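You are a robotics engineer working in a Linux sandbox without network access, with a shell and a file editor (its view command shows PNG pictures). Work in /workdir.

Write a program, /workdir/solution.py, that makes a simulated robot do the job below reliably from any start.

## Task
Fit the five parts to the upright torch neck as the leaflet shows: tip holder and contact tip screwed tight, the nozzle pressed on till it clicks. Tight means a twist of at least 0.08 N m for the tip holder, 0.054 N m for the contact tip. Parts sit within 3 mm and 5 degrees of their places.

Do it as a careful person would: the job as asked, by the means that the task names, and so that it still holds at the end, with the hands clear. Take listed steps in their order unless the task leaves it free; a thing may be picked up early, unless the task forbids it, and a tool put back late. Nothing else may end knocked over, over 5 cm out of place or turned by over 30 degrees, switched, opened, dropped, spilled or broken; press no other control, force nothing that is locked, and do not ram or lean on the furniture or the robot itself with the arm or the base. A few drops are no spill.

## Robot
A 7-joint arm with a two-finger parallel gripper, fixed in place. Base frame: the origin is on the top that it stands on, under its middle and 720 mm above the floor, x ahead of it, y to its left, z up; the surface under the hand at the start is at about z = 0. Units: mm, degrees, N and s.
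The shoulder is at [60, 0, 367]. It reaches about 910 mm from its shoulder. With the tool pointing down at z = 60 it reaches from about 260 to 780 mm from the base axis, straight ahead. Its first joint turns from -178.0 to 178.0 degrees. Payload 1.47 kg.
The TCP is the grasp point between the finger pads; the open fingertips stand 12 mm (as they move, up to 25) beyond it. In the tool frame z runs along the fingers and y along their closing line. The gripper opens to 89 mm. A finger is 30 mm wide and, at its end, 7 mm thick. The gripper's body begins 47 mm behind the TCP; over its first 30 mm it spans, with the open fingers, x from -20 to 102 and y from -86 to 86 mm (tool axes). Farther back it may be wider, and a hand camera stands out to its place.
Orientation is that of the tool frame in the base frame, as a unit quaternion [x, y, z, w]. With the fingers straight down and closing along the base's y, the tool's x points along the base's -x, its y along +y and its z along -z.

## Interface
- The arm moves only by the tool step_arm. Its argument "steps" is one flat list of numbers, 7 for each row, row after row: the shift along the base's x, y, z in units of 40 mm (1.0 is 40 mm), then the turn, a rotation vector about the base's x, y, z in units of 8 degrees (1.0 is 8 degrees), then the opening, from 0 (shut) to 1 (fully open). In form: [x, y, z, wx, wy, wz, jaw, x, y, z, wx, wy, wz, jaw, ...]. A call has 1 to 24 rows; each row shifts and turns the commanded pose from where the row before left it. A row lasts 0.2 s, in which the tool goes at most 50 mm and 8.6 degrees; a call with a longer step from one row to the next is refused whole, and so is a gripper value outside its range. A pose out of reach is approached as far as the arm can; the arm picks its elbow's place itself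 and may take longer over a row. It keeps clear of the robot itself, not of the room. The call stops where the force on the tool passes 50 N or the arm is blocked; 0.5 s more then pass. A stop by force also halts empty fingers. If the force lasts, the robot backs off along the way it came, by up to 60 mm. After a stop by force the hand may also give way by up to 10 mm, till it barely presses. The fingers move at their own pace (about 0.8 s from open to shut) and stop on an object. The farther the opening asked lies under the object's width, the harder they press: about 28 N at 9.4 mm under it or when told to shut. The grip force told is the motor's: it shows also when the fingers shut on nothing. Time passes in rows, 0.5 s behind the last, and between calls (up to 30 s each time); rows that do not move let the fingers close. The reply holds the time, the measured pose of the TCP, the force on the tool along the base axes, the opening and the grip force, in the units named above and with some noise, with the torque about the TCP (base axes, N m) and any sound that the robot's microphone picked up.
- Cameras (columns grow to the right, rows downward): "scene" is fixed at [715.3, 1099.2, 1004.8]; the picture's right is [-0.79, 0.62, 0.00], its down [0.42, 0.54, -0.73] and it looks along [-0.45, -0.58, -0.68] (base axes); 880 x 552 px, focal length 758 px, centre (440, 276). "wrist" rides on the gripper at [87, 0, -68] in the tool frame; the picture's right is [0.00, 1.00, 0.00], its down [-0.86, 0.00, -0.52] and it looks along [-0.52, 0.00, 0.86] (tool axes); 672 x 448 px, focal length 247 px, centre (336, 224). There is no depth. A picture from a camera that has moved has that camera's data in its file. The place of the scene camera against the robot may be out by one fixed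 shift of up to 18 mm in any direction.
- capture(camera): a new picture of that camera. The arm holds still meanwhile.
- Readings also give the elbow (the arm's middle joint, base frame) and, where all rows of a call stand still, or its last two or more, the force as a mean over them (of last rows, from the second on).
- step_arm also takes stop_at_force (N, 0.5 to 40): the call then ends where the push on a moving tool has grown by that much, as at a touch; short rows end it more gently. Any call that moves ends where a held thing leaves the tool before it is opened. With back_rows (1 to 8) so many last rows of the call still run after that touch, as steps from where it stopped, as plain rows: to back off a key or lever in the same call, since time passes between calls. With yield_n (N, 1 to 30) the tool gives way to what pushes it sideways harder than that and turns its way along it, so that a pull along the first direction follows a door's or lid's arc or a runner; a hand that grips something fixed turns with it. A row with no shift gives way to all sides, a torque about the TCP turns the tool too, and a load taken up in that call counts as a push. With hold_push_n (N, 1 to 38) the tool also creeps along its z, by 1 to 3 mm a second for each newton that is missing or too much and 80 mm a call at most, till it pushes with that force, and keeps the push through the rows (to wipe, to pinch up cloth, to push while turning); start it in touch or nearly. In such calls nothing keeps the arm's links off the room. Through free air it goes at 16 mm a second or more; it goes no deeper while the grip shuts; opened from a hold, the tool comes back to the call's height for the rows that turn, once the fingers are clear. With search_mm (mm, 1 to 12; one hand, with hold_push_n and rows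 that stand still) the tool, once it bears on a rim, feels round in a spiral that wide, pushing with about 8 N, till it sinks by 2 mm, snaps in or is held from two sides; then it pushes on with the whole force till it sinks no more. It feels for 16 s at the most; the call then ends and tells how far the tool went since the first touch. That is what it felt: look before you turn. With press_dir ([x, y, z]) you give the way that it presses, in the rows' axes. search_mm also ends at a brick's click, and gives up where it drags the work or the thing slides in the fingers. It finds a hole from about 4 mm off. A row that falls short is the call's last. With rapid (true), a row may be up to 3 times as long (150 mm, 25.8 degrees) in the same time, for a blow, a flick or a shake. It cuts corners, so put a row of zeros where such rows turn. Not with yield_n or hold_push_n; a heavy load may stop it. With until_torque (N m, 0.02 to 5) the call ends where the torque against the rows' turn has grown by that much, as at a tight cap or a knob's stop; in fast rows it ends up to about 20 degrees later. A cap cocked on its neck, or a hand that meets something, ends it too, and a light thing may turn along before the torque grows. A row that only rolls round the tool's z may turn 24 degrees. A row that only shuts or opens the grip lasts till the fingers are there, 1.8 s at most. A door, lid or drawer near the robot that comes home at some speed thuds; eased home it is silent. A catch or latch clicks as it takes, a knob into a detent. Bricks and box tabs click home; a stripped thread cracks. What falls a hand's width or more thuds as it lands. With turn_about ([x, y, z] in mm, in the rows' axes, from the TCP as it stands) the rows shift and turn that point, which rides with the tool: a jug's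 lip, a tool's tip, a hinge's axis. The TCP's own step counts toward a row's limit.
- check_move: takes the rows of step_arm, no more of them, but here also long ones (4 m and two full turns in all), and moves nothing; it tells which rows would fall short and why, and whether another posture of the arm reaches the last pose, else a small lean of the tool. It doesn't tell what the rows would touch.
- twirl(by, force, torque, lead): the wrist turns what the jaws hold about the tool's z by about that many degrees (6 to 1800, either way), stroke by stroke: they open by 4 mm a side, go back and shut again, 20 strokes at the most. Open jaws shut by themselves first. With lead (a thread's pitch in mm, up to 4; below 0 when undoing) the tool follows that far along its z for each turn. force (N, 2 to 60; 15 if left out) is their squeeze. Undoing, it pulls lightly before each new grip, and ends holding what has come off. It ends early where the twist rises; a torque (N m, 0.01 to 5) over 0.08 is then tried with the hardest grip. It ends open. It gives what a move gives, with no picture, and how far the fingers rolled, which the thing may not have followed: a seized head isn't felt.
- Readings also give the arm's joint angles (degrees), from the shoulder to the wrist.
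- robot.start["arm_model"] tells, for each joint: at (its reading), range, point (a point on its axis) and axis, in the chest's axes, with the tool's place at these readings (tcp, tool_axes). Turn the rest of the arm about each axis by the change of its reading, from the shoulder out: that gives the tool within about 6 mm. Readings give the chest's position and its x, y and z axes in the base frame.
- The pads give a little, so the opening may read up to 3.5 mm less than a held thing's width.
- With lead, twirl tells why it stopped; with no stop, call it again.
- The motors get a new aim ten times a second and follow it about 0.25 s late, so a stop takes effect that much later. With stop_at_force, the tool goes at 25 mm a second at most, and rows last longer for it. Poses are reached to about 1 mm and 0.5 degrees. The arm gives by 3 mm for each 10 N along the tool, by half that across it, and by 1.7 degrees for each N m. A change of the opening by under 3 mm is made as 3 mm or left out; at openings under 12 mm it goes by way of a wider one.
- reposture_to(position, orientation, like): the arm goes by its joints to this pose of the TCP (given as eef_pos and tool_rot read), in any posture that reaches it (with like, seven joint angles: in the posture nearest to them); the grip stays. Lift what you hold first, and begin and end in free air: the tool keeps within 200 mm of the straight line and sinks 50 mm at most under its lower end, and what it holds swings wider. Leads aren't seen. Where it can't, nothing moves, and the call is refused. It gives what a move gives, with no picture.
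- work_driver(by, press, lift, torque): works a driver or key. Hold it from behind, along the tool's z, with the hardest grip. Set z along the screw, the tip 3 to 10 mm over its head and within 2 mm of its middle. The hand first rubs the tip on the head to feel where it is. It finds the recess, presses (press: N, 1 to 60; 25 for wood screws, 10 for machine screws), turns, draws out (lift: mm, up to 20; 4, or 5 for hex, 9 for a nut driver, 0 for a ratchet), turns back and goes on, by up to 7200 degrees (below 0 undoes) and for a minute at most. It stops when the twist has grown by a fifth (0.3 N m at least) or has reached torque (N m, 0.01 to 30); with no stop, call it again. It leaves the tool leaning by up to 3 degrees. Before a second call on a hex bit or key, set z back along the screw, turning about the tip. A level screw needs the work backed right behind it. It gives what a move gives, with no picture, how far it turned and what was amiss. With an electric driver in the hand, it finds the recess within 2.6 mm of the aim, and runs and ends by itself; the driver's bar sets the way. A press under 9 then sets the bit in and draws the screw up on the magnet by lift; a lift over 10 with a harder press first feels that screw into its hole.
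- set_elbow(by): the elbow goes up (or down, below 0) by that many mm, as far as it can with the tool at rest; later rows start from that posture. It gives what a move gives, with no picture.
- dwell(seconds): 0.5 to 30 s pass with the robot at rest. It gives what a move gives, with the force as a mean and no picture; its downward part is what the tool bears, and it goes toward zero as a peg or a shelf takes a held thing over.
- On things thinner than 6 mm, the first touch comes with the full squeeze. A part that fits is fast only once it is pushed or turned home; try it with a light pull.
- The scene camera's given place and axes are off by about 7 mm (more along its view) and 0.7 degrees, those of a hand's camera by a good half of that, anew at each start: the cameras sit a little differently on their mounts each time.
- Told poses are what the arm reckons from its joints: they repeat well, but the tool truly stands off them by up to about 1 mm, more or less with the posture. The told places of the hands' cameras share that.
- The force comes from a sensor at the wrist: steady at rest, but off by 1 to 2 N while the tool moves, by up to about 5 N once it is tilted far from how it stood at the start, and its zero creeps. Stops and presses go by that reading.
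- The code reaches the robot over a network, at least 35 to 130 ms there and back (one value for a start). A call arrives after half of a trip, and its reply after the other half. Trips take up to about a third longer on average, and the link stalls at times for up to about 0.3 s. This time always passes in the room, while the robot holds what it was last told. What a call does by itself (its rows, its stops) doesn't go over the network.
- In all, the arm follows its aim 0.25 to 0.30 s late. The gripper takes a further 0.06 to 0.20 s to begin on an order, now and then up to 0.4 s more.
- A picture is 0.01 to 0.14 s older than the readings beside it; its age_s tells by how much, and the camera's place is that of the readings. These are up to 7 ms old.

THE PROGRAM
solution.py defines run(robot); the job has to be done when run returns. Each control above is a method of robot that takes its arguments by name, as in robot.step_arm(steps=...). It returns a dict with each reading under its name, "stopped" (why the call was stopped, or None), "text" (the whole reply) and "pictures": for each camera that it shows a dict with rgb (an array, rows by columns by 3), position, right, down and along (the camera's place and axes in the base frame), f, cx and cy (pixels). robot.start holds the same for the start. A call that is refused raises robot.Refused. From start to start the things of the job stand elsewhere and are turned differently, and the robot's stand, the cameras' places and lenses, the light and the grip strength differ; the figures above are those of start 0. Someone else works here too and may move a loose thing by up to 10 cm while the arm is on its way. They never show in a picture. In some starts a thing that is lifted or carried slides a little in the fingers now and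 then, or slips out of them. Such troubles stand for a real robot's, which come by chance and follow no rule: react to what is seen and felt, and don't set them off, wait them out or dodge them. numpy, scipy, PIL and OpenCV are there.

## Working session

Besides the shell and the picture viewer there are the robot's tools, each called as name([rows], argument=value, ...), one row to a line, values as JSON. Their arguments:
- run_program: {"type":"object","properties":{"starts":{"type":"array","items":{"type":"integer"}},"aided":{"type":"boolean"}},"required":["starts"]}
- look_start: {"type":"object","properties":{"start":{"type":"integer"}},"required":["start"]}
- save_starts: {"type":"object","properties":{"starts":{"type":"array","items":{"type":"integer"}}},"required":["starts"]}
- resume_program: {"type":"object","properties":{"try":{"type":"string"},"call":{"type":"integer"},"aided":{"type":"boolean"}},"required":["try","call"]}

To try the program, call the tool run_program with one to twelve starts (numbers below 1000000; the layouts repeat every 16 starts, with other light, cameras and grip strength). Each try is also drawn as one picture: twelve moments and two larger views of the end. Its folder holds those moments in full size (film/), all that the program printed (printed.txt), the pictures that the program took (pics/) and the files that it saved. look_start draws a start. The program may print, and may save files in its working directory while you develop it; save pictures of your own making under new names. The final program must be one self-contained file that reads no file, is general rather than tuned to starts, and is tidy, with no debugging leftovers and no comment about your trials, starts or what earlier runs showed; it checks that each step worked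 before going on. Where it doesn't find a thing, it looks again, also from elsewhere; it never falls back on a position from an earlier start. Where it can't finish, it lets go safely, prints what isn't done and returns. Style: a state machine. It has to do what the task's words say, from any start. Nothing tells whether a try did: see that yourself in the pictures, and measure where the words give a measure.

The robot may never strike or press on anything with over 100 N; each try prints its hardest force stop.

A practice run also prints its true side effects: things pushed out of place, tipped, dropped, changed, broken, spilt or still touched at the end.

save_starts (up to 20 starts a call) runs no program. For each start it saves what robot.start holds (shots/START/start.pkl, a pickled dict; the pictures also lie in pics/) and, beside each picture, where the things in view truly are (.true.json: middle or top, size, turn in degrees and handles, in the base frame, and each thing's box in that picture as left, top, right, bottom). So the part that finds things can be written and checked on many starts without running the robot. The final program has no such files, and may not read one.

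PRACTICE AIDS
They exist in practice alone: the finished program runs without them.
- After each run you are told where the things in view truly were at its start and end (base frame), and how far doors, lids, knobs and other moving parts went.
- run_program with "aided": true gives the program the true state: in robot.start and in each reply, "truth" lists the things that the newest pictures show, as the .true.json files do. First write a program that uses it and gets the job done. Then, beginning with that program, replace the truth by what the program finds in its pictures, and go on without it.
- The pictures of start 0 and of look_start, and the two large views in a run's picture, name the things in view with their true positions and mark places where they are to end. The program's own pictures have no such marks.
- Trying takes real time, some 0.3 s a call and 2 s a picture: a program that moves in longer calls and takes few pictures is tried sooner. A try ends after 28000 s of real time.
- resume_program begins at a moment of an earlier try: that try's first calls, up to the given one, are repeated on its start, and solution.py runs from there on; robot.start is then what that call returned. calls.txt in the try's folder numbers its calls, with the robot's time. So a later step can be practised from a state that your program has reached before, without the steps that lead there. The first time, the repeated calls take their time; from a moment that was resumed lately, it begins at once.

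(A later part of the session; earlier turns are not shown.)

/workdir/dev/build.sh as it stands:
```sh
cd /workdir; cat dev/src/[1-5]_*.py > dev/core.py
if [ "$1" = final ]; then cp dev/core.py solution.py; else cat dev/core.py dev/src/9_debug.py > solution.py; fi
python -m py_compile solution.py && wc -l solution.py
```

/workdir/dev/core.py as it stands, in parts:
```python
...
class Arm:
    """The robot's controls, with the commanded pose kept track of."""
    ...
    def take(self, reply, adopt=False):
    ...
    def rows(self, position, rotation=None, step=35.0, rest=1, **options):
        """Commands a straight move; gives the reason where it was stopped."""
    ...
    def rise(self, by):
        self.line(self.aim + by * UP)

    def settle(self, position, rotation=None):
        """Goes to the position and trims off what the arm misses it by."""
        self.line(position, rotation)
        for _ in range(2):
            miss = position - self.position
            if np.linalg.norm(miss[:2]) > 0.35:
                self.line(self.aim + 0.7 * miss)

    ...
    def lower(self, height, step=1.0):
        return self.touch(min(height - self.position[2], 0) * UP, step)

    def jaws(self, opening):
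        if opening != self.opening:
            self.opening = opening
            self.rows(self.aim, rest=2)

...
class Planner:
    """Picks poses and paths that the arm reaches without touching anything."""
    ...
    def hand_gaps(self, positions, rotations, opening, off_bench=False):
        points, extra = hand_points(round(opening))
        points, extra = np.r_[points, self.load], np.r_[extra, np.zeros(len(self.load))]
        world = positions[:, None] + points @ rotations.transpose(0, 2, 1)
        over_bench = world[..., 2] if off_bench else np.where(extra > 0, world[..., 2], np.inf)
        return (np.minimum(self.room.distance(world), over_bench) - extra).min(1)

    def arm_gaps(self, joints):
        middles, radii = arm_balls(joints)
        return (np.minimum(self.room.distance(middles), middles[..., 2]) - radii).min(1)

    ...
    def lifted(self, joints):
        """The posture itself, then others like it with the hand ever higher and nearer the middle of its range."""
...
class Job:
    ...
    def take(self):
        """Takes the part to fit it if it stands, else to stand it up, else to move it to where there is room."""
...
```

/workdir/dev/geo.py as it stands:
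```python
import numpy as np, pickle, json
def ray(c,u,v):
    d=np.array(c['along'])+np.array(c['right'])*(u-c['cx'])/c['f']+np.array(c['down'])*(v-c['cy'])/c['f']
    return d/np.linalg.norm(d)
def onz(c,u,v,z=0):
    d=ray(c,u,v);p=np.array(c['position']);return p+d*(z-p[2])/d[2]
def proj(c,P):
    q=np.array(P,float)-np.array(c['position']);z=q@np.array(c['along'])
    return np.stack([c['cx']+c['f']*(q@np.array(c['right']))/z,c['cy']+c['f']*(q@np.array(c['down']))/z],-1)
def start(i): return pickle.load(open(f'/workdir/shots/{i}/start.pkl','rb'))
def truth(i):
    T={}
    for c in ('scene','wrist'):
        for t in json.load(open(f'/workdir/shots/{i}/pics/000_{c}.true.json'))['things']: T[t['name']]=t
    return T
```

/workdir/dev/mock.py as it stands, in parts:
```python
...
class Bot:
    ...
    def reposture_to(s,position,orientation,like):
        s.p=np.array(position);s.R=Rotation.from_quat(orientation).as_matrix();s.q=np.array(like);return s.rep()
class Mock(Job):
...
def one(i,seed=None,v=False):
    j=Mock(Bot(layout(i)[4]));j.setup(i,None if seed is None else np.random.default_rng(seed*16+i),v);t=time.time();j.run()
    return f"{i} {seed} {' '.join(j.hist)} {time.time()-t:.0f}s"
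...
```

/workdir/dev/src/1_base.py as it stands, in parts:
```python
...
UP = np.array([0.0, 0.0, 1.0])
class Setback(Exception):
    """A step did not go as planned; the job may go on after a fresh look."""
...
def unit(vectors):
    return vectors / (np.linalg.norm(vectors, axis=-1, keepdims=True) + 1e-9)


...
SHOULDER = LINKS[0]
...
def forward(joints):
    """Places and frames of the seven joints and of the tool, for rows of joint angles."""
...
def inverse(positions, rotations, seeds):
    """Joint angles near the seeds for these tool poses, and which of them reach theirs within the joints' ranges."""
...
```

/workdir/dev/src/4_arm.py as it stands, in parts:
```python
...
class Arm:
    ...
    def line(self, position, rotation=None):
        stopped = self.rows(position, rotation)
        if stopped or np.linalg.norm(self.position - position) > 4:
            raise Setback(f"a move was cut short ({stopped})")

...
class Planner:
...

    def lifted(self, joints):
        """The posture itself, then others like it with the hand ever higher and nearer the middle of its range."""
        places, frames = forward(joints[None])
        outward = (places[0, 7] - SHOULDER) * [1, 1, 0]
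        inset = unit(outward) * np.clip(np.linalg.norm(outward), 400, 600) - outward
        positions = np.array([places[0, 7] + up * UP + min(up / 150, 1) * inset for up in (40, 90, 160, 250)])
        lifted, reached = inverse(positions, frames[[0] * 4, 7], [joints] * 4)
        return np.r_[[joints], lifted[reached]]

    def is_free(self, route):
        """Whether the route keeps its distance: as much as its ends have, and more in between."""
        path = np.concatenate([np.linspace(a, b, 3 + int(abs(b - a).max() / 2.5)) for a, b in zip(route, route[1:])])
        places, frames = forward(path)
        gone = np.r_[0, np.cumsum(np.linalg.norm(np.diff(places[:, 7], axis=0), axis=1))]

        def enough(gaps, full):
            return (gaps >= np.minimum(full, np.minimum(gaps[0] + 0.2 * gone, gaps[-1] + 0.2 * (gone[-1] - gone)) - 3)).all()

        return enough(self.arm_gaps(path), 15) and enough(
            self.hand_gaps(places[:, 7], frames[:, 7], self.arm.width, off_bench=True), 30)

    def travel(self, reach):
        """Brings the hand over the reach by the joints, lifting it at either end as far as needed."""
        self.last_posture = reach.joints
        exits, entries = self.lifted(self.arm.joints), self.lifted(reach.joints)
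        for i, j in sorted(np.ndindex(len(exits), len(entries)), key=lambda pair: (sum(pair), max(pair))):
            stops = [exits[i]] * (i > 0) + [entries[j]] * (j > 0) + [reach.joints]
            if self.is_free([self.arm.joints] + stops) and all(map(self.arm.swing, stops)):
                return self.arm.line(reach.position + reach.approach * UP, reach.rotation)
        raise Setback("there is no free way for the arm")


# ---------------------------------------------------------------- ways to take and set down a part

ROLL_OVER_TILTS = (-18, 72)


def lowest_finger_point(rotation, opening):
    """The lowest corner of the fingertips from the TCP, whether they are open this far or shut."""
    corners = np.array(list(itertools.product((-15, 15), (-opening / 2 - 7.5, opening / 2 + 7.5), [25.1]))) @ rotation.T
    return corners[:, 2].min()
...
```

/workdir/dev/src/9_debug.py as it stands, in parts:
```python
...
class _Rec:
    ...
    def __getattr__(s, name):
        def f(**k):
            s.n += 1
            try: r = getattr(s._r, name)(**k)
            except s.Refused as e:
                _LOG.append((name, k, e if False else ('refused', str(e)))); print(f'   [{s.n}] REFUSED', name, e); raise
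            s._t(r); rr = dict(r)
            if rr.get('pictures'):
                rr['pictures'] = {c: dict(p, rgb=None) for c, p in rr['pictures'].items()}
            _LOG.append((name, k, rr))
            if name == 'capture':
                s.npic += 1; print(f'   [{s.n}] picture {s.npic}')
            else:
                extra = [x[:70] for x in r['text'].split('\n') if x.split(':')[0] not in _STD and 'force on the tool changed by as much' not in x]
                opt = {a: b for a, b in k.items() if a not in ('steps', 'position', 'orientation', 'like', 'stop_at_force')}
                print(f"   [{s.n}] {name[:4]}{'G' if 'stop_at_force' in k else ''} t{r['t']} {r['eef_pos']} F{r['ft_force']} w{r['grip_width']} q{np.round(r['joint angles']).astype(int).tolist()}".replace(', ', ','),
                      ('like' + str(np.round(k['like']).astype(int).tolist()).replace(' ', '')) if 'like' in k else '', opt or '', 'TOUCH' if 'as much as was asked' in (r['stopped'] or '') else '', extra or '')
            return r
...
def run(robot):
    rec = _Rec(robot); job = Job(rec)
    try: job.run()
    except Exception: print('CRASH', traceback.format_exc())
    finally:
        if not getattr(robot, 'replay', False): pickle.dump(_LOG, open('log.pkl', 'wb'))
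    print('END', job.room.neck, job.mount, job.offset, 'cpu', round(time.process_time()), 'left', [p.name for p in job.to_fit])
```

```bash
cd /workdir; cat > dev/m1.py <<'E'
import sys;sys.path.insert(0,'dev')
from mock import *
def travel(self, reach):
    arm=self.arm
    print('travel from',arm.position,arm.joints,'to',reach.position,reach.joints)
    ex,en=self.lifted(arm.joints),self.lifted(reach.joints);print(len(ex),len(en))
    for i,j in ((0,0),(len(ex)//2,len(en)//2),(len(ex)-1,len(en)-1)):
        route=[arm.joints,ex[i],en[j],reach.joints]
        path = np.concatenate([np.linspace(a, b, 6) for a, b in zip(route, route[1:])])
        places, frames = forward(path)
        print(i,j,ex[i].round(),en[j].round(),'\n  arm',self.arm_gaps(path).round().astype(int),'\n  hand',self.hand_gaps(places[:, 7], frames[:, 7], arm.width, off_bench=True).round().astype(int))
old=Planner.travel
def t(self,reach):
    try: old(self,reach)
    except Setback: travel(self,reach);raise
Planner.travel=t
Mock.note=lambda s,*a:None
try:one(int(sys.argv[1]),None if len(sys.argv)<3 else int(sys.argv[2]),True)
except Setback as e:print(e)
E
for i in 0 4 6 10 11 15; do python dev/m1.py $i 2>&1 | head -12; done
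```

```text
travel from [173.3 379.9 250. ] [ 73.4  -7.9   0.  139.1   0.   48.7 129.9] to [149.6 310.7  80. ] [ 73.9   9.9   0.  158.4   0.   11.7  33.9]
5 5
0 0 [ 73.  -8.   0. 139.   0.  49. 130.] [ 74.  10.   0. 158.   0.  12.  34.] 
  arm [76 76 76 76 76 76 76 70 63 57 53 51 51 51 51 51 51 51] 
  hand [113 113 113 113 113 113 113  72  34  19  18  33  33  33  33  33  33  33]
2 2 [ 73. -14.   0. 129.   0.  65. 130.] [ 74.  -2.  -0. 149.   0.  33.  34.] 
  arm [76 77 77 78 78 77 77 78 76 75 70 65 65 61 57 54 52 51] 
  hand [113 130 147 165 183 201 201 164 127  92  60  32  32  22  25  26  29  33]
4 4 [ 73. -13.   0. 103.   0.  91. 130.] [ 74. -13.  -0. 130.   0.  63.  34.] 
  arm [76 77 78 78 77 73 73 75 76 76 76 76 76 76 69 60 54 51] 
  hand [113 157 206 230 224 213 213 217 224 230 223 189 189 130  74  23  21  33]
there is no free way for the arm
travel from [481.5 145.1 250. ] [ 19.    1.1   0.  129.1   0.   49.8 130.5] to [386. 174.  80.] [ 28.1  15.2   0.  149.3   0.   15.5 128.1]
5 5
0 0 [ 19.   1.   0. 129.   0.  50. 130.] [ 28.  15.   0. 149.   0.  16. 128.] 
  arm [113 113 113 113 113 113 113 119 126 114  95  89  89  89  89  89  89  89] 
  hand [95 95 95 95 95 95 95 54 17 12  8 24 24 24 24 24 24 24]
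2 2 [ 19.  -5.   0. 120.   0.  65. 130.] [ 28.   1.   0. 145.   0.  34. 128.] 
  arm [113 109 106 103  99  96  96  98 100 102 103 104 104 104 103 102  98  89] 
  hand [ 95 112 129 146 164 183 183 144 107  73  45  44  44  40  29  20  21  24]
4 4 [ 19.  -5.   0.  94.   0.  91. 130.] [ 28. -13.   0. 130.   0.  63. 128.] 
  arm [113 109 106 103 100  97  97  92  88  85  83  82  82  88  98 111 110  89] 
  hand [ 95 139 188 239 290 306 306 294 273 239 205 173 173 118  66  30  17  24]
there is no free way for the arm
travel from [ 396. -331.   80.] [-44.6  27.1   0.  127.8   0.   25.1  95.4] to [ 389.3 -330.9   29.4] [-41.8  26.3  -1.8 133.   61.1  14.7  78.9]
5 5
0 0 [-45.  27.   0. 128.   0.  25.  95.] [-42.  26.  -2. 133.  61.  15.  79.] 
  arm [65 65 65 65 65 65 65 66 68 70 74 78 78 78 78 78 78 78] 
  hand [31 31 31 31 31 31 31 22 18 16 15 17 17 17 17 17 17 17]
2 2 [-45.  14.   0. 128.   0.  38.  95.] [-43.  10.  -4. 138.  37.  23. 101.] 
  arm [ 65  80  96 112 115 118 118 119 119 120 121 122 122 118 115 104  90  78] 
  hand [31 35 39 41 41 42 42 30 22 19 20 26 26 23 20 15 14 17]
4 4 [-45.   0.   0. 116.   0.  64.  95.] [-45.  -8.  -5. 130.  18.  47. 120.] 
  arm [ 65 108 115 121 128 135 135 130 122 113 104  95  95 131 128 120 111  78] 
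  hand [ 31  38  44  79 126 175 175 171 169 168 167 166 166 120  74  31  14  17]
there is no free way for the arm
travel from [357.6 116.7  80. ] [ 21.4   9.5   0.  159.1   0.   11.4   1.4] to [320. 103.  27.] [  31.6   24.   -14.5  137.  -163.   -20.4  130.3]
5 5
0 0 [ 21.  10.   0. 159.   0.  11.   1.] [  32.   24.  -15.  137. -163.  -20.  130.] 
  arm [ 63  63  63  63  63  63  63  81  99 114 111 109 109 109 109 109 109 109] 
  hand [31 31 31 31 31 31 31 23 34 43 49 51 51 51 51 51 51 51]
2 2 [ 21.  -2.  -0. 149.   0.  33.   1.] [  46.   22.  -30.  121. -163.  -41.  132.] 
  arm [ 63  68  73  78  84  90  90 112 126 120 115 111 111 110 110 110 109 109] 
  hand [31 29 38 54 73 73 73 48 75 72 30 84 84 65 51 47 54 51]
4 4 [ 21. -13.   0. 130.   0.  63.   1.] [  59.   21.  -48.   98. -163.  -68.  134.] 
  arm [ 63  79  97  97  87  80  80  98 112 121 119 113 113 112 111 110 110 109] 
  hand [ 31  42  61  84 134 192 192 234 313 319 217 189 189 136 100  76  46  51]
there is no free way for the arm
travel from [396.3 214.9  76.1] [ 32.6  19.3   0.  143.3  -0.   17.5 -70.4] to [211.3 407.6  26. ] [ 69.6  24.2  -0.  135.6  -0.   20.1  -3.4]
5 5
0 0 [ 33.  19.   0. 143.  -0.  17. -70.] [ 70.  24.  -0. 136.  -0.  20.  -3.] 
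  arm [105 105 105 105 105 105 105  65  42  41  65  69  69  69  69  69  69  69] 
  hand [ 14  14  14  14  14  14  14 -16   0 -11  11  45  45  45  45  45  45  45]
2 2 [ 33.   4.   0. 143.  -0.  33. -70.] [ 70.  10.   0. 136.  -0.  34.  -3.] 
  arm [105 115 119 118 113 106 106  99  91  82  71  58  58  59  60  62  65  69] 
  hand [14 14 23 38 54 72 72 53  4  9 54 95 95 88 79 74 63 45]
4 4 [ 33. -13.   0. 131.  -0.  62. -70.] [ 70.  -6.   0. 125.   0.  61.  -3.] 
  arm [105 119 112  98  88  83  83  85  85  83  80  75  75  65  60  59  62  69] 
  hand [ 14  32  78 118 149 174 174 170 160 160 169 194 194 157 128 101  77  45]
there is no free way for the arm
travel from [422. 163.  80.] [ 24.2  18.3   0.  143.8   0.   17.9 124.2] to [420.9 162.6  26.1] [ 24.2  18.9   0.  143.9   0.   17.2   2.2]
5 5
0 0 [ 24.  18.   0. 144.   0.  18. 124.] [ 24.  19.   0. 144.   0.  17.   2.] 
  arm [76 76 76 76 76 76 76 76 75 75 74 74 74 74 74 74 74 74] 
  hand [42 42 42 42 42 42 42 36 16  7  6 27 27 27 27 27 27 27]
2 2 [ 24.   3.  -0. 143.   0.  34. 124.] [ 24.   3.   0. 143.  -0.  33.   2.] 
  arm [ 76  89 103 116 115 113 113 113 113 113 113 113 113 115 116 100  86  74] 
  hand [42 55 61 64 65 67 67 52 42 43 41 44 44 40 33 29 27 27]
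4 4 [ 24. -13.  -0. 130.   0.  63. 124.] [ 24. -13.  -0. 131.  -0.  62.   2.] 
  arm [ 76 108 121 104  90  80  80  81  81  81  81  81  81  91 105 122 105  74] 
  hand [ 42  59  59  86 133 166 166 164 165 173 172 172 172 118  67  30  21  27]
there is no free way for the arm
```

```bash
cd /workdir; python - <<'E'
s=open('dev/src/4_arm.py').read()
a=s.index("    def lifted(self");b=s.index("# ---------------------------------------------------------------- ways to take")
s=s[:a]+'''    def lifted(self, joints):
        """The posture itself, then others like it with the hand ever higher: straight up, else off the range's rim."""
        position, rotation = (chain[0, 7] for chain in forward(joints[None]))
        outward = (position - SHOULDER) * [1, 1, 0]
        inset = unit(outward) * np.clip(np.linalg.norm(outward), 400, 600) - outward
        postures = [joints]
        for up in (40, 90, 160, 250):
            lifted, reached = inverse(position + up * UP + np.outer((0, 0.4, 1), inset), np.array([rotation] * 3), [joints] * 3)
            postures += list(lifted[reached][:1])
        return postures

    def tightness(self, route):
        """By how much the route lacks the room it should have (inf where it comes too near a thing)."""
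        path = np.concatenate([np.linspace(a, b, 3 + int(abs(b - a).max() / 2.5)) for a, b in zip(route, route[1:])])
        places, frames = forward(path)
        gone = np.r_[0, np.cumsum(np.linalg.norm(np.diff(places[:, 7], axis=0), axis=1))]
        lack = 0.0
        for gaps in (self.arm_gaps(path), self.hand_gaps(places[:, 7], frames[:, 7], self.arm.width, off_bench=True)):
            wanted = np.minimum(gaps[0] + 0.15 * gone, gaps[-1] + 0.15 * (gone[-1] - gone)) - 4
            if (gaps < np.minimum(wanted, min(12, gaps[0] - 4, gaps[-1] - 4))).any():
                return np.inf
            lack += max((np.minimum(wanted, 35) - gaps).max(), 0)
        return lack

    def travel(self, reach):
        """Brings the hand over the reach by the joints, lifting it at either end as far as needed."""
        self.last_posture = reach.joints
        for _ in range(3):
            exits, entries = self.lifted(self.arm.joints), self.lifted(reach.joints)
            routes = []
            for i, j in sorted(np.ndindex(len(exits), len(entries)), key=sum):
                if not routes or min(routes)[0] + 3 * len(self.refused) > i + j:
                    stops = [exits[i]] * (i > 0) + [entries[j]] * (j > 0) + [reach.joints]
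                    routes.append((i + j + self.tightness([self.arm.joints] + stops), len(routes), stops))
            for cost, _, stops in sorted(routes):
                if cost < np.inf and all(map(self.arm.swing, stops)):
                    return self.arm.line(reach.position + reach.approach * UP, reach.rotation)
        raise Setback("there is no free way for the arm")


'''+s[b:]
# simpler: rank all routes lazily, retry with the next one after a refusal
a=s.index("    def travel(self");b=s.index("# ---------------------------------------------------------------- ways to take")
s=s[:a]+'''    def travel(self, reach):
        """Brings the hand over the reach by the joints, lifting it at either end as far as needed."""
        self.last_posture = reach.joints
        for least in (0, 2, 4, 6):
            exits, entries = self.lifted(self.arm.joints), self.lifted(reach.joints)
            best, lowest = None, np.inf
            for i, j in sorted(np.ndindex(len(exits), len(entries)), key=sum):
                if least <= i + j < lowest:
                    stops = [exits[i]] * (i > 0) + [entries[j]] * (j > 0) + [reach.joints]
                    cost = i + j + self.tightness([self.arm.joints] + stops)
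                    if cost < lowest:
                        best, lowest = stops, cost
            if best and all(map(self.arm.swing, best)):
                return self.arm.line(reach.position + reach.approach * UP, reach.rotation)
        raise Setback("there is no free way for the arm")


'''+s[b:]
open('dev/src/4_arm.py','w').write(s)
E
sh dev/build.sh;export OMP_NUM_THREADS=1 OPENBLAS_NUM_THREADS=1; time python dev/mock.py
```

```text
1469 solution.py
0 None g OK| g aside g up g OK| g OK| g aside g up g OK| g up g OK| 15s
1 None g OK| g aside g up g OK| g OK| g up g OK| g up g OK| 13s
2 None g OK| g aside g up g OK| g OK| g up g OK| g up g OK| 12s
3 None g OK| g aside g up g OK| g OK| g up g OK| g up g OK| 13s
4 None g OK| g up g OK| g OK| g up g OK| g up g OK| 11s
5 None g OK| g up g OK| g OK| g up g OK| g up g OK| 13s
6 None g OK| g up g OK| g OK| g up g OK| g aside g up g OK| 11s
7 None g OK| g aside g up g OK| g OK| g aside g up g OK| g aside g up g OK| 13s
8 None g OK| g up g OK| g OK| g up g OK| g aside g up g OK| 11s
9 None g OK| g aside g up g OK| FAIL[gas diffuser take there is no way to take hold of it [204. 331.  10.] r361] g up g OK| g aside g up g OK| 13s
10 None g OK| g up g OK| g OK| g up g OK| g up g OK| 10s
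11 None g OK| g aside g up g OK| g OK| g aside g up g OK| g aside g up g OK| 13s
12 None g OK| g up g OK| g OK| g up g OK| g aside g up g OK| 11s
13 None g OK| g aside g up g OK| g OK| g up g OK| g up g OK| 11s
14 None g up g OK| g up g OK| g OK| g up g OK| g aside g up g OK| 13s
15 None g OK| g up g OK| g OK| g aside g up g OK| g aside g up g OK| 11s
real	1m47.320s
user	3m22.542s
sys	0m0.780s
```

run_program(starts=[0], aided=true)

```text
start 0: the program ran to its end; ended at 134 s after 83 calls; force stops 0; side effects: none; picture: runs/011_start0/film.png
truly, at the start (base frame, mm): insulating ring middle [119.0, 285.0, 6.0], turned 78.0 degrees; gas diffuser middle [245.0, 523.0, 10.0], turned -129.0 degrees; tip holder middle [49.0, 442.0, 8.0], turned 113.0 degrees; contact tip middle [25.0, 532.0, 6.0], turned 116.0 degrees; gas nozzle middle [72.0, 557.0, 14.0], turned -28.0 degrees
truly, at the end (base frame, mm): insulating ring middle [120.0, 286.0, 6.0], turned 78.0 degrees; gas diffuser middle [245.0, 523.0, 10.0], turned -129.0 degrees; tip holder middle [49.0, 442.0, 8.0], turned 113.0 degrees; contact tip middle [25.0, 532.0, 6.0], turned 116.0 degrees; gas nozzle middle [72.0, 557.0, 14.0], turned -28.0 degrees; leaflet middle [-219.0, 374.0, 133.0], turned 80.0 degrees
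g ring: there is no free way for the arm
== recover insulating ring held P([-0.1 -0.  20.9] az0.0 el-89.9) truth ([120.0, 285.0, 91.0], 0)
   [74] step t108.2 [119.4,284.3,112.0] F[0.2,0.1,-0.6] w28.0 q[100,20,-26,136,-162,-28,130]    
   [75] step t109.2 [119.4,284.3,112.0] F[0.3,0.2,-0.6] w28.0 q[100,20,-26,136,-162,-28,130]    
== move_aside insulating ring held P([-0.1 -0.  20.9] az0.0 el-89.9) truth ([120.0, 285.0, 91.0], 0)
   choose Reach([276.17 371.02  26.94] z[ 0.  0. -1.] o44 q[ 60.  23.  -0. 137.  -0.  20. -78.]) 0.0s
insulating ring: there is no free way for the arm
== recover insulating ring held P([-0.1 -0.  20.9] az0.0 el-89.9) truth ([120.0, 285.0, 91.0], 0)
   [76] step t112.5 [119.4,284.3,112.0] F[0.3,0.1,-0.5] w28.0 q[100,20,-26,136,-162,-28,130]    
   [77] step t113.6 [119.4,284.3,112.0] F[0.2,0.1,-0.6] w28.0 q[100,20,-26,136,-162,-28,130]    
== move_aside insulating ring held P([-0.1 -0.  20.9] az0.0 el-89.9) truth ([120.0, 285.0, 91.0], 0)
   choose Reach([276.16 342.95  26.94] z[ 0.  0. -1.] o44 q[  58.   21.    0.  142.    0.   17. -110.]) 0.0s
insulating ring: there is no free way for the arm
== recover insulating ring held P([-0.1 -0.  20.9] az0.0 el-89.9) truth ([120.0, 285.0, 91.0], 0)
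   [78] step t117.1 [119.4,284.3,112.0] F[0.4,0.1,-0.6] w28.0 q[100,20,-26,136,-162,-28,130]    
   [79] step t118.1 [119.4,284.3,112.0] F[0.3,0.1,-0.6] w28.0 q[100,20,-26,136,-162,-28,130]    
== move_aside insulating ring held P([-0.1 -0.  20.9] az0.0 el-89.9) truth ([120.0, 285.0, 91.0], 0)
   choose Reach([276.18 370.89  26.94] z[ 0.  0. -1.] o44 q[  60.   23.    0.  137.    0.   20. -139.]) 0.0s
insulating ring: there is no free way for the arm
== give_up insulating ring held P([-0.1 -0.  20.9] az0.0 el-89.9) truth ([120.0, 285.0, 91.0], 0)
   [80] stepG t125.9 [119.4,284.5,52.1] F[-0.3,-0.1,-0.2] w28.0 q[90,29,-18,135,-153,-19,120]    
   [81] stepG t128.9 [119.5,284.6,26.9] F[0.5,0.2,-0.1] w28.0 q[86,33,-14,134,-151,-16,117]   TOUCH 
   [82] step t130.8 [119.4,284.6,26.8] F[0.4,0.2,-0.2] w59.8 q[86,33,-14,134,-151,-16,117]    
Not done: insulating ring, tip holder, gas diffuser, contact tip, gas nozzle
== finish insulating ring held None truth ([120.0, 286.0, 6.0], 0)
   [83] step t133.5 [119.2,284.7,299.7] F[0.4,0.1,-0.4] w59.8 q[175,16,-108,126,-162,-60,129]    
END [152.28 414.97   0.  ] [-1.95 -1.44 -0.77 -0.01  0.48 -0.5 ] [-0.13  1.35  0.  ] cpu 28 left ['insulating ring', 'tip holder', 'gas diffuser', 'contact tip', 'gas nozzle']
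```

```bash
cd /workdir; ls runs/011_start0; sed -n '52,100p' runs/011_start0/printed.txt | cut -c1-230
```

```text
calls.txt
film
film.png
pics
printed.txt
solution.py
   choose Reach([194.47 441.8  250.  ] z[-0. -0. -1.] o60 q[ 73.   4.   0. 126.   0.  50.  41.]) 0.0s
   [33] repo t42.9 [194.4,442.0,250.5] F[0.3,0.2,-0.1] w59.8 q[70,4,3,126,0,50,41] like[73,4,0,126,0,50,41]   
   [34] step t44.0 [194.0,442.0,249.8] F[0.1,0.3,-0.1] w59.8 q[70,4,3,126,0,50,40]    
   [35] picture 12
   choose Reach([179.12 372.78 250.  ] z[-0.  0. -1.] o60 q[ 72.  -9.  -0. 140.   0.  49. 130.]) 0.0s
   [36] repo t46.7 [179.4,372.5,249.9] F[0.6,0.3,0.0] w59.8 q[66,-9,6,140,2,48,128] like[72,-9,0,140,0,49,130]   
   [37] step t47.8 [179.4,372.6,249.9] F[0.5,0.3,0.0] w59.8 q[66,-9,6,140,2,49,128]    
   [38] picture 13
   candidates ((0.76 P([119.07 284.85   6.  ] az0.0 el90.0)) (0.58 P([ 85.03 584.89  14.  ] az135.0 el0.0)) (0.56 P([ 64.15 545.14  14.  ] az150.0 el0.0)) (0.55 P([ 85.56 585.94  14.  ] az135.0 el0.0)) (0.50 P([137.62 586.61  14. 
== inspect insulating ring held None truth ([119.0, 285.0, 6.0], 0)
   choose Reach([149.72 310.57  80.  ] z[-0. -0. -1.] o60 q[ 74.  10.   0. 158.   0.  12.  34.]) 0.1s
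   [39] repo t51.3 [149.5,310.8,169.9] F[0.6,0.2,-0.1] w59.8 q[73,-10,1,158,1,32,33] like[74,-10,0,158,0,32,34]   
   [40] repo t52.5 [149.7,310.6,80.2] F[0.1,0.1,0.0] w59.8 q[72,10,2,158,-1,12,34] like[74,10,0,158,0,12,34]   
   [41] step t53.6 [149.6,310.6,80.3] F[0.0,0.3,0.2] w59.8 q[72,10,2,158,-1,12,34]    
   [42] picture 14
   refine (P([119.11 285.01   6.  ] az0.0 el90.0) 0.10) 0.0s
   refine (P([119.11 285.01   6.  ] az0.0 el-90.0) 0.10) 0.0s
   identify (0.74 P([119.11 285.01   6.  ] az0.0 el90.0) 1.00) 0.0s
== take insulating ring held None truth ([119.0, 285.0, 6.0], 0)
   choose Reach([119.11 285.01  27.  ] z[ 0. -0. -1.] o46 q[  88.   25.  -15.  135. -163.  -22.  131.]) 0.0s
   [43] repo t55.7 [149.9,310.4,170.3] F[0.5,0.7,-0.1] w59.8 q[71,-10,3,158,1,32,33] like[72,-10,2,158,1,33,33]   
   [44] repo t59.7 [119.0,285.2,112.0] F[0.2,0.3,-0.3] w59.8 q[100,20,-27,135,-161,-28,129] like[97,20,-24,135,-163,-28,131]   
   [45] repo t60.7 [118.9,284.8,71.8] F[0.5,0.0,-0.3] w59.8 q[91,26,-18,135,-160,-22,127] like[88,25,-15,135,-163,-22,131]   
   [46] step t61.8 [118.9,284.9,72.1] F[0.5,0.3,-0.2] w59.8 q[91,26,-18,135,-159,-22,127]    
   [47] step t63.2 [118.9,284.9,72.1] F[0.5,0.3,-0.2] w45.8 q[91,26,-18,135,-159,-22,127]    
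   [48] picture 15
   refine (P([118.93 284.23   6.  ] az0.0 el90.0) 0.09) 0.0s
   [49] step t64.5 [118.9,284.9,72.1] F[0.5,0.4,-0.3] w45.8 q[91,26,-18,135,-159,-22,127]    
   [50] step t65.5 [119.0,283.6,72.1] F[0.0,0.2,-0.4] w45.8 q[91,25,-18,135,-159,-22,127]    
   [51] step t66.6 [119.0,283.6,72.0] F[0.0,0.3,-0.3] w45.8 q[91,25,-18,135,-159,-22,127]    
   [52] stepG t70.4 [119.0,284.0,33.1] F[0.5,0.5,-0.1] w45.8 q[85,32,-13,134,-156,-16,123]    
   [53] stepG t72.7 [119.2,284.3,26.9] F[0.3,0.3,-0.1] w45.8 q[84,33,-12,134,-155,-15,122]    
   [54] step t74.3 [119.2,284.4,26.9] F[0.4,0.2,0.2] w28.0 q[84,33,-12,134,-155,-15,122]    
   [55] picture 16
   [56] step t75.7 [119.1,283.9,71.8] F[0.3,-0.1,-0.2] w28.0 q[92,26,-20,135,-157,-22,125]    
== carry_to_torch insulating ring held P([-0.1 -0.  20.9] az0.0 el-89.9) truth ([120.0, 285.0, 51.0], 0)
   choose Reach([152.31 415.08 156.9 ] z[-0. -0. -1.] o28 q[ 77.   7.   0. 138.   0.  36.   0.]) 0.0s
   [57] repo t77.2 [119.4,284.2,112.0] F[0.1,0.1,-0.8] w28.0 q[100,20,-26,136,-162,-28,130] like[98,19,-25,135,-163,-28,131]   
   [58] REFUSED reposture_to it found no way there; nothing moved
   [59] REFUSED reposture_to it found no way there; nothing moved
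insulating ring: there is no free way for the arm
== recover insulating ring held P([-0.1 -0.  20.9] az0.0 el-89.9) truth ([120.0, 285.0, 91.0], 0)
   [60] step t79.8 [119.4,284.3,112.0] F[0.3,0.2,-0.3] w28.0 q[100,20,-26,136,-162,-28,130]    
   [61] step t80.8 [119.4,284.3,112.0] F[0.4,0.2,-0.5] w28.0 q[100,20,-26,136,-162,-28,130]    
== move_aside insulating ring held P([-0.1 -0.  20.9] az0.0 el-89.9) truth ([120.0, 285.0, 91.0], 0)
   choose Reach([276.36 370.87  26.94] z[-0.  0. -1.] o44 q[ 60.  23.   0. 137.   0.  20. 131.]) 0.0s
insulating ring: there is no free way for the arm
== recover insulating ring held P([-0.1 -0.  20.9] az0.0 el-89.9) truth ([120.0, 285.0, 91.0], 0)
   [62] step t83.8 [119.4,284.3,112.0] F[0.4,0.2,-0.5] w28.0 q[100,20,-26,136,-162,-28,130]    
```

```bash
cd /workdir; sed -i "s/if not getattr(robot, 'replay', False):/if getattr(robot, 'replay', False) is not True:/" dev/src/9_debug.py; sed -i "s/print(f'   \[{s.n}\] REFUSED', name, e)/print(f'   [{s.n}] REFUSED', name, e, np.round(k.get('like', 0)))/" dev/src/9_debug.py; cat > dev/m2.py <<'E'
import sys;sys.path.insert(0,'dev')
from mock import *
def dev(a,b):
    P,F=forward(np.linspace(a,b,30));p=P[:,7];u=unit(p[-1]-p[0]);s=np.clip((p-p[0])@u,0,np.linalg.norm(p[-1]-p[0]))
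    return np.linalg.norm(p-p[0]-s[:,None]*u,axis=1).max().round(),(min(p[0,2],p[-1,2])-p[:,2].min()).round(),p[::5].round().tolist()
print(dev([71,-10,3,158,1,32,33],[100,20,-27,135,-161,-28,129]))
for b in ([77,7,0,138,0,36,0],[77,1,0,136,0,43,0],[77,-3,0,131,0,52,0]):print(dev([100,20,-26,136,-162,-28,130],b))
E
python dev/m2.py
```

```text
(np.float64(132.0), np.float64(0.0), [[150.0, 311.0, 168.0], [176.0, 368.0, 178.0], [161.0, 419.0, 184.0], [120.0, 439.0, 175.0], [82.0, 413.0, 149.0], [81.0, 349.0, 121.0]])
(np.float64(80.0), np.float64(1.0), [[114.0, 279.0, 109.0], [78.0, 374.0, 117.0], [93.0, 452.0, 143.0], [138.0, 487.0, 167.0], [179.0, 476.0, 176.0], [184.0, 439.0, 171.0]])
(np.float64(92.0), np.float64(0.0), [[114.0, 279.0, 109.0], [83.0, 385.0, 124.0], [105.0, 467.0, 162.0], [156.0, 500.0, 198.0], [196.0, 484.0, 214.0], [194.0, 443.0, 214.0]])
(np.float64(110.0), np.float64(0.0), [[114.0, 279.0, 109.0], [89.0, 399.0, 132.0], [121.0, 487.0, 184.0], [179.0, 517.0, 232.0], [219.0, 495.0, 255.0], [208.0, 450.0, 259.0]])
```

```bash
cd /workdir; cat dev/core.py > solution.py; cat >> solution.py <<'E'

def run(robot):
    def go(q):
        q=np.array(q,float);p,R=(c[0,7] for c in forward(q[None]))
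        try:
            r=robot.reposture_to(position=p.tolist(),like=q.tolist(),orientation=Rotation.from_matrix(R).as_quat().tolist())
            print('ok ',q,p.round(),r['t'],np.round(r['joint angles']),r['stopped']);return True
        except robot.Refused as e: print('REF',q,p.round(),e);return False
    home=[100,20,-26,136,-162,-28,130]
    for q in ([77,7,0,138,0,36,0],[77,1,0,136,0,43,0],[77,-3,0,131,0,52,0],[77,-8,0,120,0,68,0],[77,-8,0,120,0,68,130],[77,-8,0,120,0,68,-50],[77,-8,0,120,0,68,60],[60,23,0,137,0,20,130],[60,10,0,137,0,33,-50],[60,10,0,137,0,33,130]):
        if go(q):
            if not go(home): 
                go([74,-10,0,158,0,32,34]);go(home)
E
```

```text
(no output)
```

resume_program(try="011_start0", call=57)

```text
start 0: the program ran to its end; ended at 78 s after 10 calls; force stops 0; side effects: th ring is still touched; picture: runs/012_start0/film.png
truly, at the start (base frame, mm): insulating ring middle [119.0, 285.0, 6.0], turned 78.0 degrees; gas diffuser middle [245.0, 523.0, 10.0], turned -129.0 degrees; tip holder middle [49.0, 442.0, 8.0], turned 113.0 degrees; contact tip middle [25.0, 532.0, 6.0], turned 116.0 degrees; gas nozzle middle [72.0, 557.0, 14.0], turned -28.0 degrees
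truly, at the end (base frame, mm): insulating ring middle [120.0, 285.0, 91.0], turned 78.0 degrees; gas diffuser middle [245.0, 523.0, 10.0], turned -129.0 degrees; tip holder middle [49.0, 442.0, 8.0], turned 113.0 degrees; contact tip middle [25.0, 532.0, 6.0], turned 116.0 degrees; gas nozzle middle [72.0, 557.0, 14.0], turned -28.0 degrees; leaflet middle [-219.0, 374.0, 133.0], turned 80.0 degrees
REF [ 77.   7.   0. 138.   0.  36.   0.] [154. 409. 167.] it found no way there; nothing moved
REF [ 77.   1.   0. 136.   0.  43.   0.] [155. 413. 215.] it found no way there; nothing moved
REF [ 77.  -3.   0. 131.   0.  52.   0.] [157. 420. 266.] it found no way there; nothing moved
REF [ 77.  -8.   0. 120.   0.  68.   0.] [158. 423. 361.] it found no way there; nothing moved
REF [ 77.  -8.   0. 120.   0.  68. 130.] [158. 423. 361.] it found no way there; nothing moved
REF [ 77.  -8.   0. 120.   0.  68. -50.] [158. 423. 361.] it found no way there; nothing moved
REF [ 77.  -8.   0. 120.   0.  68.  60.] [158. 423. 361.] it found no way there; nothing moved
REF [ 60.  23.   0. 137.   0.  20. 130.] [274. 371.  74.] it found no way there; nothing moved
REF [ 60.  10.   0. 137.   0.  33. -50.] [275. 372. 155.] it found no way there; nothing moved
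REF [ 60.  10.   0. 137.   0.  33. 130.] [275. 372. 155.] it found no way there; nothing moved
```

```bash
cd /workdir; cat dev/core.py > solution.py; cat >> solution.py <<'E'

def run(robot):
    arm=Arm(robot)
    def go(q,like=True):
        q=np.array(q,float);p,R=(c[0,7] for c in forward(q[None]))
        try:
            r=robot.reposture_to(position=p.tolist(),orientation=Rotation.from_matrix(R).as_quat().tolist(),**({'like':q.tolist()} if like else {}))
            arm.take(r,True);print('ok ',q,p.round(),r['t'],np.round(r['joint angles']),r['stopped']);return True
        except robot.Refused as e: print('REF',q,p.round(),e);return False
    def ik(p,R,seed):
        q,ok=inverse(np.array([p],float),R[None],[seed]);return q[0].round()
    R=arm.rotation
    N=[77,-8,0,120,0,68,0]
    for p in ([130,340,200],[140,380,250],[150,420,300]):
        print(arm.rows(np.array(p,float)),arm.joints.round())
        if go(N):break
        if go([77,-8,0,120,0,68,-50]):break
    else:
        go(N,False)
        q=arm.joints.copy()
        for k in (.25,.5,.75,1): go(q+k*(np.array(N)-q))
    # tilt test with a held thing
    go([77,-8,0,120,0,68,0]);go([77,-8,0,120,0,30,0]);go([77,-8,0,120,0,68,0]);go([77,-8,0,120,0,-10,0]);go([77,-8,0,120,0,68,0])
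    go([74,-10,0,158,0,32,34]);go([100,20,-26,136,-162,-28,130])
E
```

```text
(no output)
```

resume_program(try="011_start0", call=57)

```text
start 0: the program ran to its end; ended at 98 s after 9 calls; force stops 0; side effects: none; picture: runs/013_start0/film.png
truly, at the start (base frame, mm): insulating ring middle [119.0, 285.0, 6.0], turned 78.0 degrees; gas diffuser middle [245.0, 523.0, 10.0], turned -129.0 degrees; tip holder middle [49.0, 442.0, 8.0], turned 113.0 degrees; contact tip middle [25.0, 532.0, 6.0], turned 116.0 degrees; gas nozzle middle [72.0, 557.0, 14.0], turned -28.0 degrees
truly, at the end (base frame, mm): insulating ring middle [30.0, 316.0, 6.0], turned -131.0 degrees; gas diffuser middle [245.0, 523.0, 10.0], turned -129.0 degrees; tip holder middle [49.0, 442.0, 8.0], turned 113.0 degrees; contact tip middle [25.0, 532.0, 6.0], turned 116.0 degrees; gas nozzle middle [72.0, 557.0, 14.0], turned -28.0 degrees; leaflet middle [-219.0, 374.0, 133.0], turned 80.0 degrees
None [ 105.   17.  -32.  120. -167.  -45.  137.]
ok  [ 77.  -8.   0. 120.   0.  68.   0.] [158. 423. 361.] 83.5 [ 78.  -8.  -1. 120.  -0.  68.  -0.] None
ok  [ 77.  -8.   0. 120.   0.  68.   0.] [158. 423. 361.] 84.4 [ 78.  -8.  -1. 120.  -0.  68.   0.] None
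ok  [ 77.  -8.   0. 120.   0.  30.   0.] [188. 555. 460.] 86.0 [ 76.  -8.   1. 120.   0.  30.  -0.] None
ok  [ 77.  -8.   0. 120.   0.  68.   0.] [158. 423. 361.] 87.6 [ 74.  -8.   2. 120.   0.  68.  -0.] None
ok  [ 77.  -8.   0. 120.   0. -10.   0.] [198. 599. 631.] 90.0 [ 75.  -8.   3. 120.   7. -10.  -7.] None
ok  [ 77.  -8.   0. 120.   0.  68.   0.] [158. 423. 361.] 92.4 [ 72.  -8.   5. 120.   1.  68.  -1.] None
ok  [ 74. -10.   0. 158.   0.  32.  34.] [149. 311. 168.] 94.0 [ 71. -10.   3. 158.   1.  32.  33.] None
ok  [ 100.   20.  -26.  136. -162.  -28.  130.] [114. 279. 109.] 98.0 [ 101.   20.  -28.  136. -160.  -28.  128.] None
```

```bash
cd /workdir; sed -i 's/^    arm=Arm(robot)$/    arm=Arm(robot);arm.opening=0/' solution.py
```

```text
(no output)
```

resume_program(try="011_start0", call=57)

```text
start 0: the program ran to its end; ended at 88 s after 21 calls; force stops 0; side effects: th ring is still touched; picture: runs/014_start0/film.png
truly, at the start (base frame, mm): insulating ring middle [119.0, 285.0, 6.0], turned 78.0 degrees; gas diffuser middle [245.0, 523.0, 10.0], turned -129.0 degrees; tip holder middle [49.0, 442.0, 8.0], turned 113.0 degrees; contact tip middle [25.0, 532.0, 6.0], turned 116.0 degrees; gas nozzle middle [72.0, 557.0, 14.0], turned -28.0 degrees
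truly, at the end (base frame, mm): insulating ring middle [115.0, 279.0, 88.0], turned 79.0 degrees; gas diffuser middle [245.0, 523.0, 10.0], turned -129.0 degrees; tip holder middle [49.0, 442.0, 8.0], turned 113.0 degrees; contact tip middle [25.0, 532.0, 6.0], turned 116.0 degrees; gas nozzle middle [72.0, 557.0, 14.0], turned -28.0 degrees; leaflet middle [-219.0, 374.0, 133.0], turned 80.0 degrees
None [ 105.   17.  -32.  121. -167.  -45.  137.]
REF [ 77.  -8.   0. 120.   0.  68.   0.] [158. 423. 361.] it found no way there; nothing moved
REF [ 77.  -8.   0. 120.   0.  68. -50.] [158. 423. 361.] it found no way there; nothing moved
None [ 104.   20.  -32.  108. -167.  -56.  138.]
REF [ 77.  -8.   0. 120.   0.  68.   0.] [158. 423. 361.] it found no way there; nothing moved
REF [ 77.  -8.   0. 120.   0.  68. -50.] [158. 423. 361.] it found no way there; nothing moved
None [ 101.   25.  -33.   92. -166.  -67.  137.]
REF [ 77.  -8.   0. 120.   0.  68.   0.] [158. 423. 361.] it found no way there; nothing moved
REF [ 77.  -8.   0. 120.   0.  68. -50.] [158. 423. 361.] it found no way there; nothing moved
ok  [ 77.  -8.   0. 120.   0.  68.   0.] [158. 423. 361.] 83.4 [ 118.   35.  -67.   84. -148.  -82.  153.] None
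ok  [ 107.9     24.55   -50.25    93.375 -110.775  -44.2    114.9  ] [138. 612. 401.] 85.1 [ 106.   24.  -48.   93. -113.  -44.  116.] None
REF [ 97.6   13.7  -33.5  102.25 -73.85  -6.8   76.6 ] [243. 668. 494.] it found no way there; nothing moved
REF [ 87.3     2.85  -16.75  111.125 -36.925  30.6    38.3  ] [300. 574. 444.] it found no way there; nothing moved
REF [ 77.  -8.   0. 120.   0.  68.   0.] [158. 423. 361.] it found no way there; nothing moved
REF [ 77.  -8.   0. 120.   0.  68.   0.] [158. 423. 361.] it found no way there; nothing moved
REF [ 77.  -8.   0. 120.   0.  30.   0.] [188. 555. 460.] it found no way there; nothing moved
REF [ 77.  -8.   0. 120.   0.  68.   0.] [158. 423. 361.] it found no way there; nothing moved
REF [ 77.  -8.   0. 120.   0. -10.   0.] [198. 599. 631.] it found no way there; nothing moved
REF [ 77.  -8.   0. 120.   0.  68.   0.] [158. 423. 361.] it found no way there; nothing moved
REF [ 74. -10.   0. 158.   0.  32.  34.] [149. 311. 168.] it found no way there; nothing moved
ok  [ 100.   20.  -26.  136. -162.  -28.  130.] [114. 279. 109.] 88.2 [ 102.   20.  -28.  136. -160.  -28.  128.] None
```

```bash
cd /workdir; cat dev/core.py > solution.py; cat >> solution.py <<'E'

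def run(robot):
    arm=Arm(robot);arm.opening=0
    def tilt(q): return np.degrees(np.arccos(np.clip(-forward(q)[1][:,7,2,2],-1,1)))
    def go(q,like=True):
        q=np.array(q,float);p,R=(c[0,7] for c in forward(q[None]));q0=arm.joints;T=tilt(np.linspace(q0,q,20))
        try:
            r=robot.reposture_to(position=p.tolist(),orientation=Rotation.from_matrix(R).as_quat().tolist(),**({'like':q.tolist()} if like else {}))
            arm.take(r,True);print('ok ',q0.round(),q.round(),p.round(),'tilt',T[[0,T.argmax(),-1]].round(),r['t'],np.round(r['joint angles']),r['stopped'],arm.width);return True
        except robot.Refused as e: print('REF',q0.round(),q.round(),p.round(),'tilt',T[[0,T.argmax(),-1]].round());return False
    arm.rows(np.array([270,300,100.]));arm.rows(np.array([300,350,50.]));arm.lower(20);arm.jaws(50);arm.rise(100);R=arm.rotation
    go([55,-8,0,120,0,68,0]);arm.rows(np.array([300,350,100.]));arm.settle(np.array([300,350,27.]));arm.jaws(0);arm.rise(100)
    N=[50,-8,0,120,0,68,0];go(N)
    for q in ([50,-8,0,120,0,30,0],[50,-8,0,120,0,5,0],[50,-8,0,120,0,-10,0],[50,-8,0,120,60,68,0],[50,-8,0,120,100,68,0],[50,20,0,120,85,75,90],[50,20,0,120,140,10,0],[50,30,0,125,60,-10,0],[50,30,0,125,160,-25,0],[50,-8,0,120,0,68,160],[120,-8,0,120,0,68,-160]):
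        if go(q): go(N)
    V=[50,40,0,140,0,0,0]
    arm.rows(arm.aim,rest=1)
    for q in ([50,20,0,150,0,10,0],[50,20,0,150,40,8,-40],[50,20,0,150,80,3,-80],[50,20,0,150,120,-5,-100],[50,20,0,150,160,-10,-120],[50,20,0,150,0,10,0]): go(q)
E
```

```text
(no output)
```

resume_program(try="011_start0", call=57)

```text
start 0: the program ran to its end; ended at 156 s after 39 calls; force stops 0; side effects: th ring is still touched; picture: runs/015_start0/film.png
truly, at the start (base frame, mm): insulating ring middle [119.0, 285.0, 6.0], turned 78.0 degrees; gas diffuser middle [245.0, 523.0, 10.0], turned -129.0 degrees; tip holder middle [49.0, 442.0, 8.0], turned 113.0 degrees; contact tip middle [25.0, 532.0, 6.0], turned 116.0 degrees; gas nozzle middle [72.0, 557.0, 14.0], turned -28.0 degrees
truly, at the end (base frame, mm): insulating ring middle [232.0, 140.0, 34.0], turned 32.0 degrees; gas diffuser middle [245.0, 523.0, 10.0], turned -129.0 degrees; tip holder middle [49.0, 442.0, 8.0], turned 113.0 degrees; contact tip middle [25.0, 532.0, 6.0], turned 116.0 degrees; gas nozzle middle [72.0, 557.0, 14.0], turned -28.0 degrees
69.   0.] None 27.6
ok  [ 46.  -8.   4. 120. 100.  69.   0.] [ 50.  -8.   0. 120.   0.  68.   0.] [339. 332. 361.] tilt [90. 90.  0.] 125.8 [ 49.  -8.   1. 120.   0.  68.   0.] None 27.6
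ok  [ 49.  -8.   1. 120.   0.  68.   0.] [ 50.  20.   0. 120.  85.  75.  90.] [216. 525. 294.] tilt [ 0. 75. 75.] 129.4 [ 48.  20.   2. 120.  84.  74.  90.] None 27.6
ok  [ 48.  20.   2. 120.  84.  74.  90.] [ 50.  -8.   0. 120.   0.  68.   0.] [339. 332. 361.] tilt [75. 75.  0.] 133.2 [ 50.  -8.  -0. 120.   0.  68.  -0.] None 27.6
REF [ 50.  -8.  -0. 120.   0.  68.  -0.] [ 50.  20.   0. 120. 140.  10.   0.] [445. 427. 200.] tilt [ 0. 57. 48.]
ok  [ 50.  -8.  -0. 120.   0.  68.  -0.] [ 50.  30.   0. 125.  60. -10.   0.] [496. 361. 133.] tilt [ 0. 31. 31.] 135.9 [ 50.  30.  -1. 126.  56. -10.   4.] None 27.6
ok  [ 50.  30.  -1. 126.  56. -10.   4.] [ 50.  -8.   0. 120.   0.  68.   0.] [339. 332. 361.] tilt [31. 31.  0.] 138.5 [ 51.  -8.  -1. 120.  -0.  68.   0.] None 27.6
REF [ 51.  -8.  -1. 120.  -0.  68.   0.] [ 50.  30.   0. 125. 160. -25.   0.] [324. 223.  74.] tilt [ 0. 47.  8.]
ok  [ 51.  -8.  -1. 120.  -0.  68.   0.] [ 50.  -8.   0. 120.   0.  68. 160.] [339. 332. 361.] tilt [0. 0. 0.] 142.6 [ 45.  -8.   5. 120.   1.  68. 159.] None 27.6
ok  [ 45.  -8.   5. 120.   1.  68. 159.] [ 50.  -8.   0. 120.   0.  68.   0.] [339. 332. 361.] tilt [0. 0. 0.] 146.6 [ 51.  -8.  -1. 120.  -0.  68.   0.] None 27.6
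REF [ 51.  -8.  -1. 120.  -0.  68.   0.] [ 120.   -8.    0.  120.    0.   68. -160.] [-157.  376.  361.] tilt [0. 0. 0.]
ok  [ 51.  -8.  -1. 120.  -0.  68.   0.] [ 50.  20.   0. 150.   0.  10.   0.] [292. 277.  54.] tilt [0. 0. 0.] 149.7 [ 49.  20.   0. 150.  -2.  10.   1.] None 27.6
ok  [ 49.  20.   0. 150.  -2.  10.   1.] [ 50.  20.   0. 150.  40.   8. -40.] [312. 259.  55.] tilt [0. 6. 6.] 151.3 [ 49.  20.   1. 150.  38.   8. -39.] None 27.6
ok  [ 49.  20.   1. 150.  38.   8. -39.] [ 50.  20.   0. 150.  80.   3. -80.] [326. 220.  56.] tilt [ 6. 10. 10.] 153.0 [ 48.  20.   2. 150.  79.   2. -79.] None 27.6
ok  [ 48.  20.   2. 150.  79.   2. -79.] [  50.   20.    0.  150.  120.   -5. -100.] [304. 160.  56.] tilt [10. 10.  9.] 154.8 [ 51.  20.  -0. 150. 118.  -5. -97.] None 27.6
ok  [ 51.  20.  -0. 150. 118.  -5. -97.] [  50.   20.    0.  150.  160.  -10. -120.] [230. 140.  55.] tilt [9. 9. 3.] 156.3 [  50.   19.    4.  152.  150.  -10. -107.] None 27.6
REF [  50.   19.    4.  152.  150.  -10. -107.] [ 50.  20.   0. 150.   0.  10.   0.] [292. 277.  54.] tilt [ 4. 10.  0.]
```

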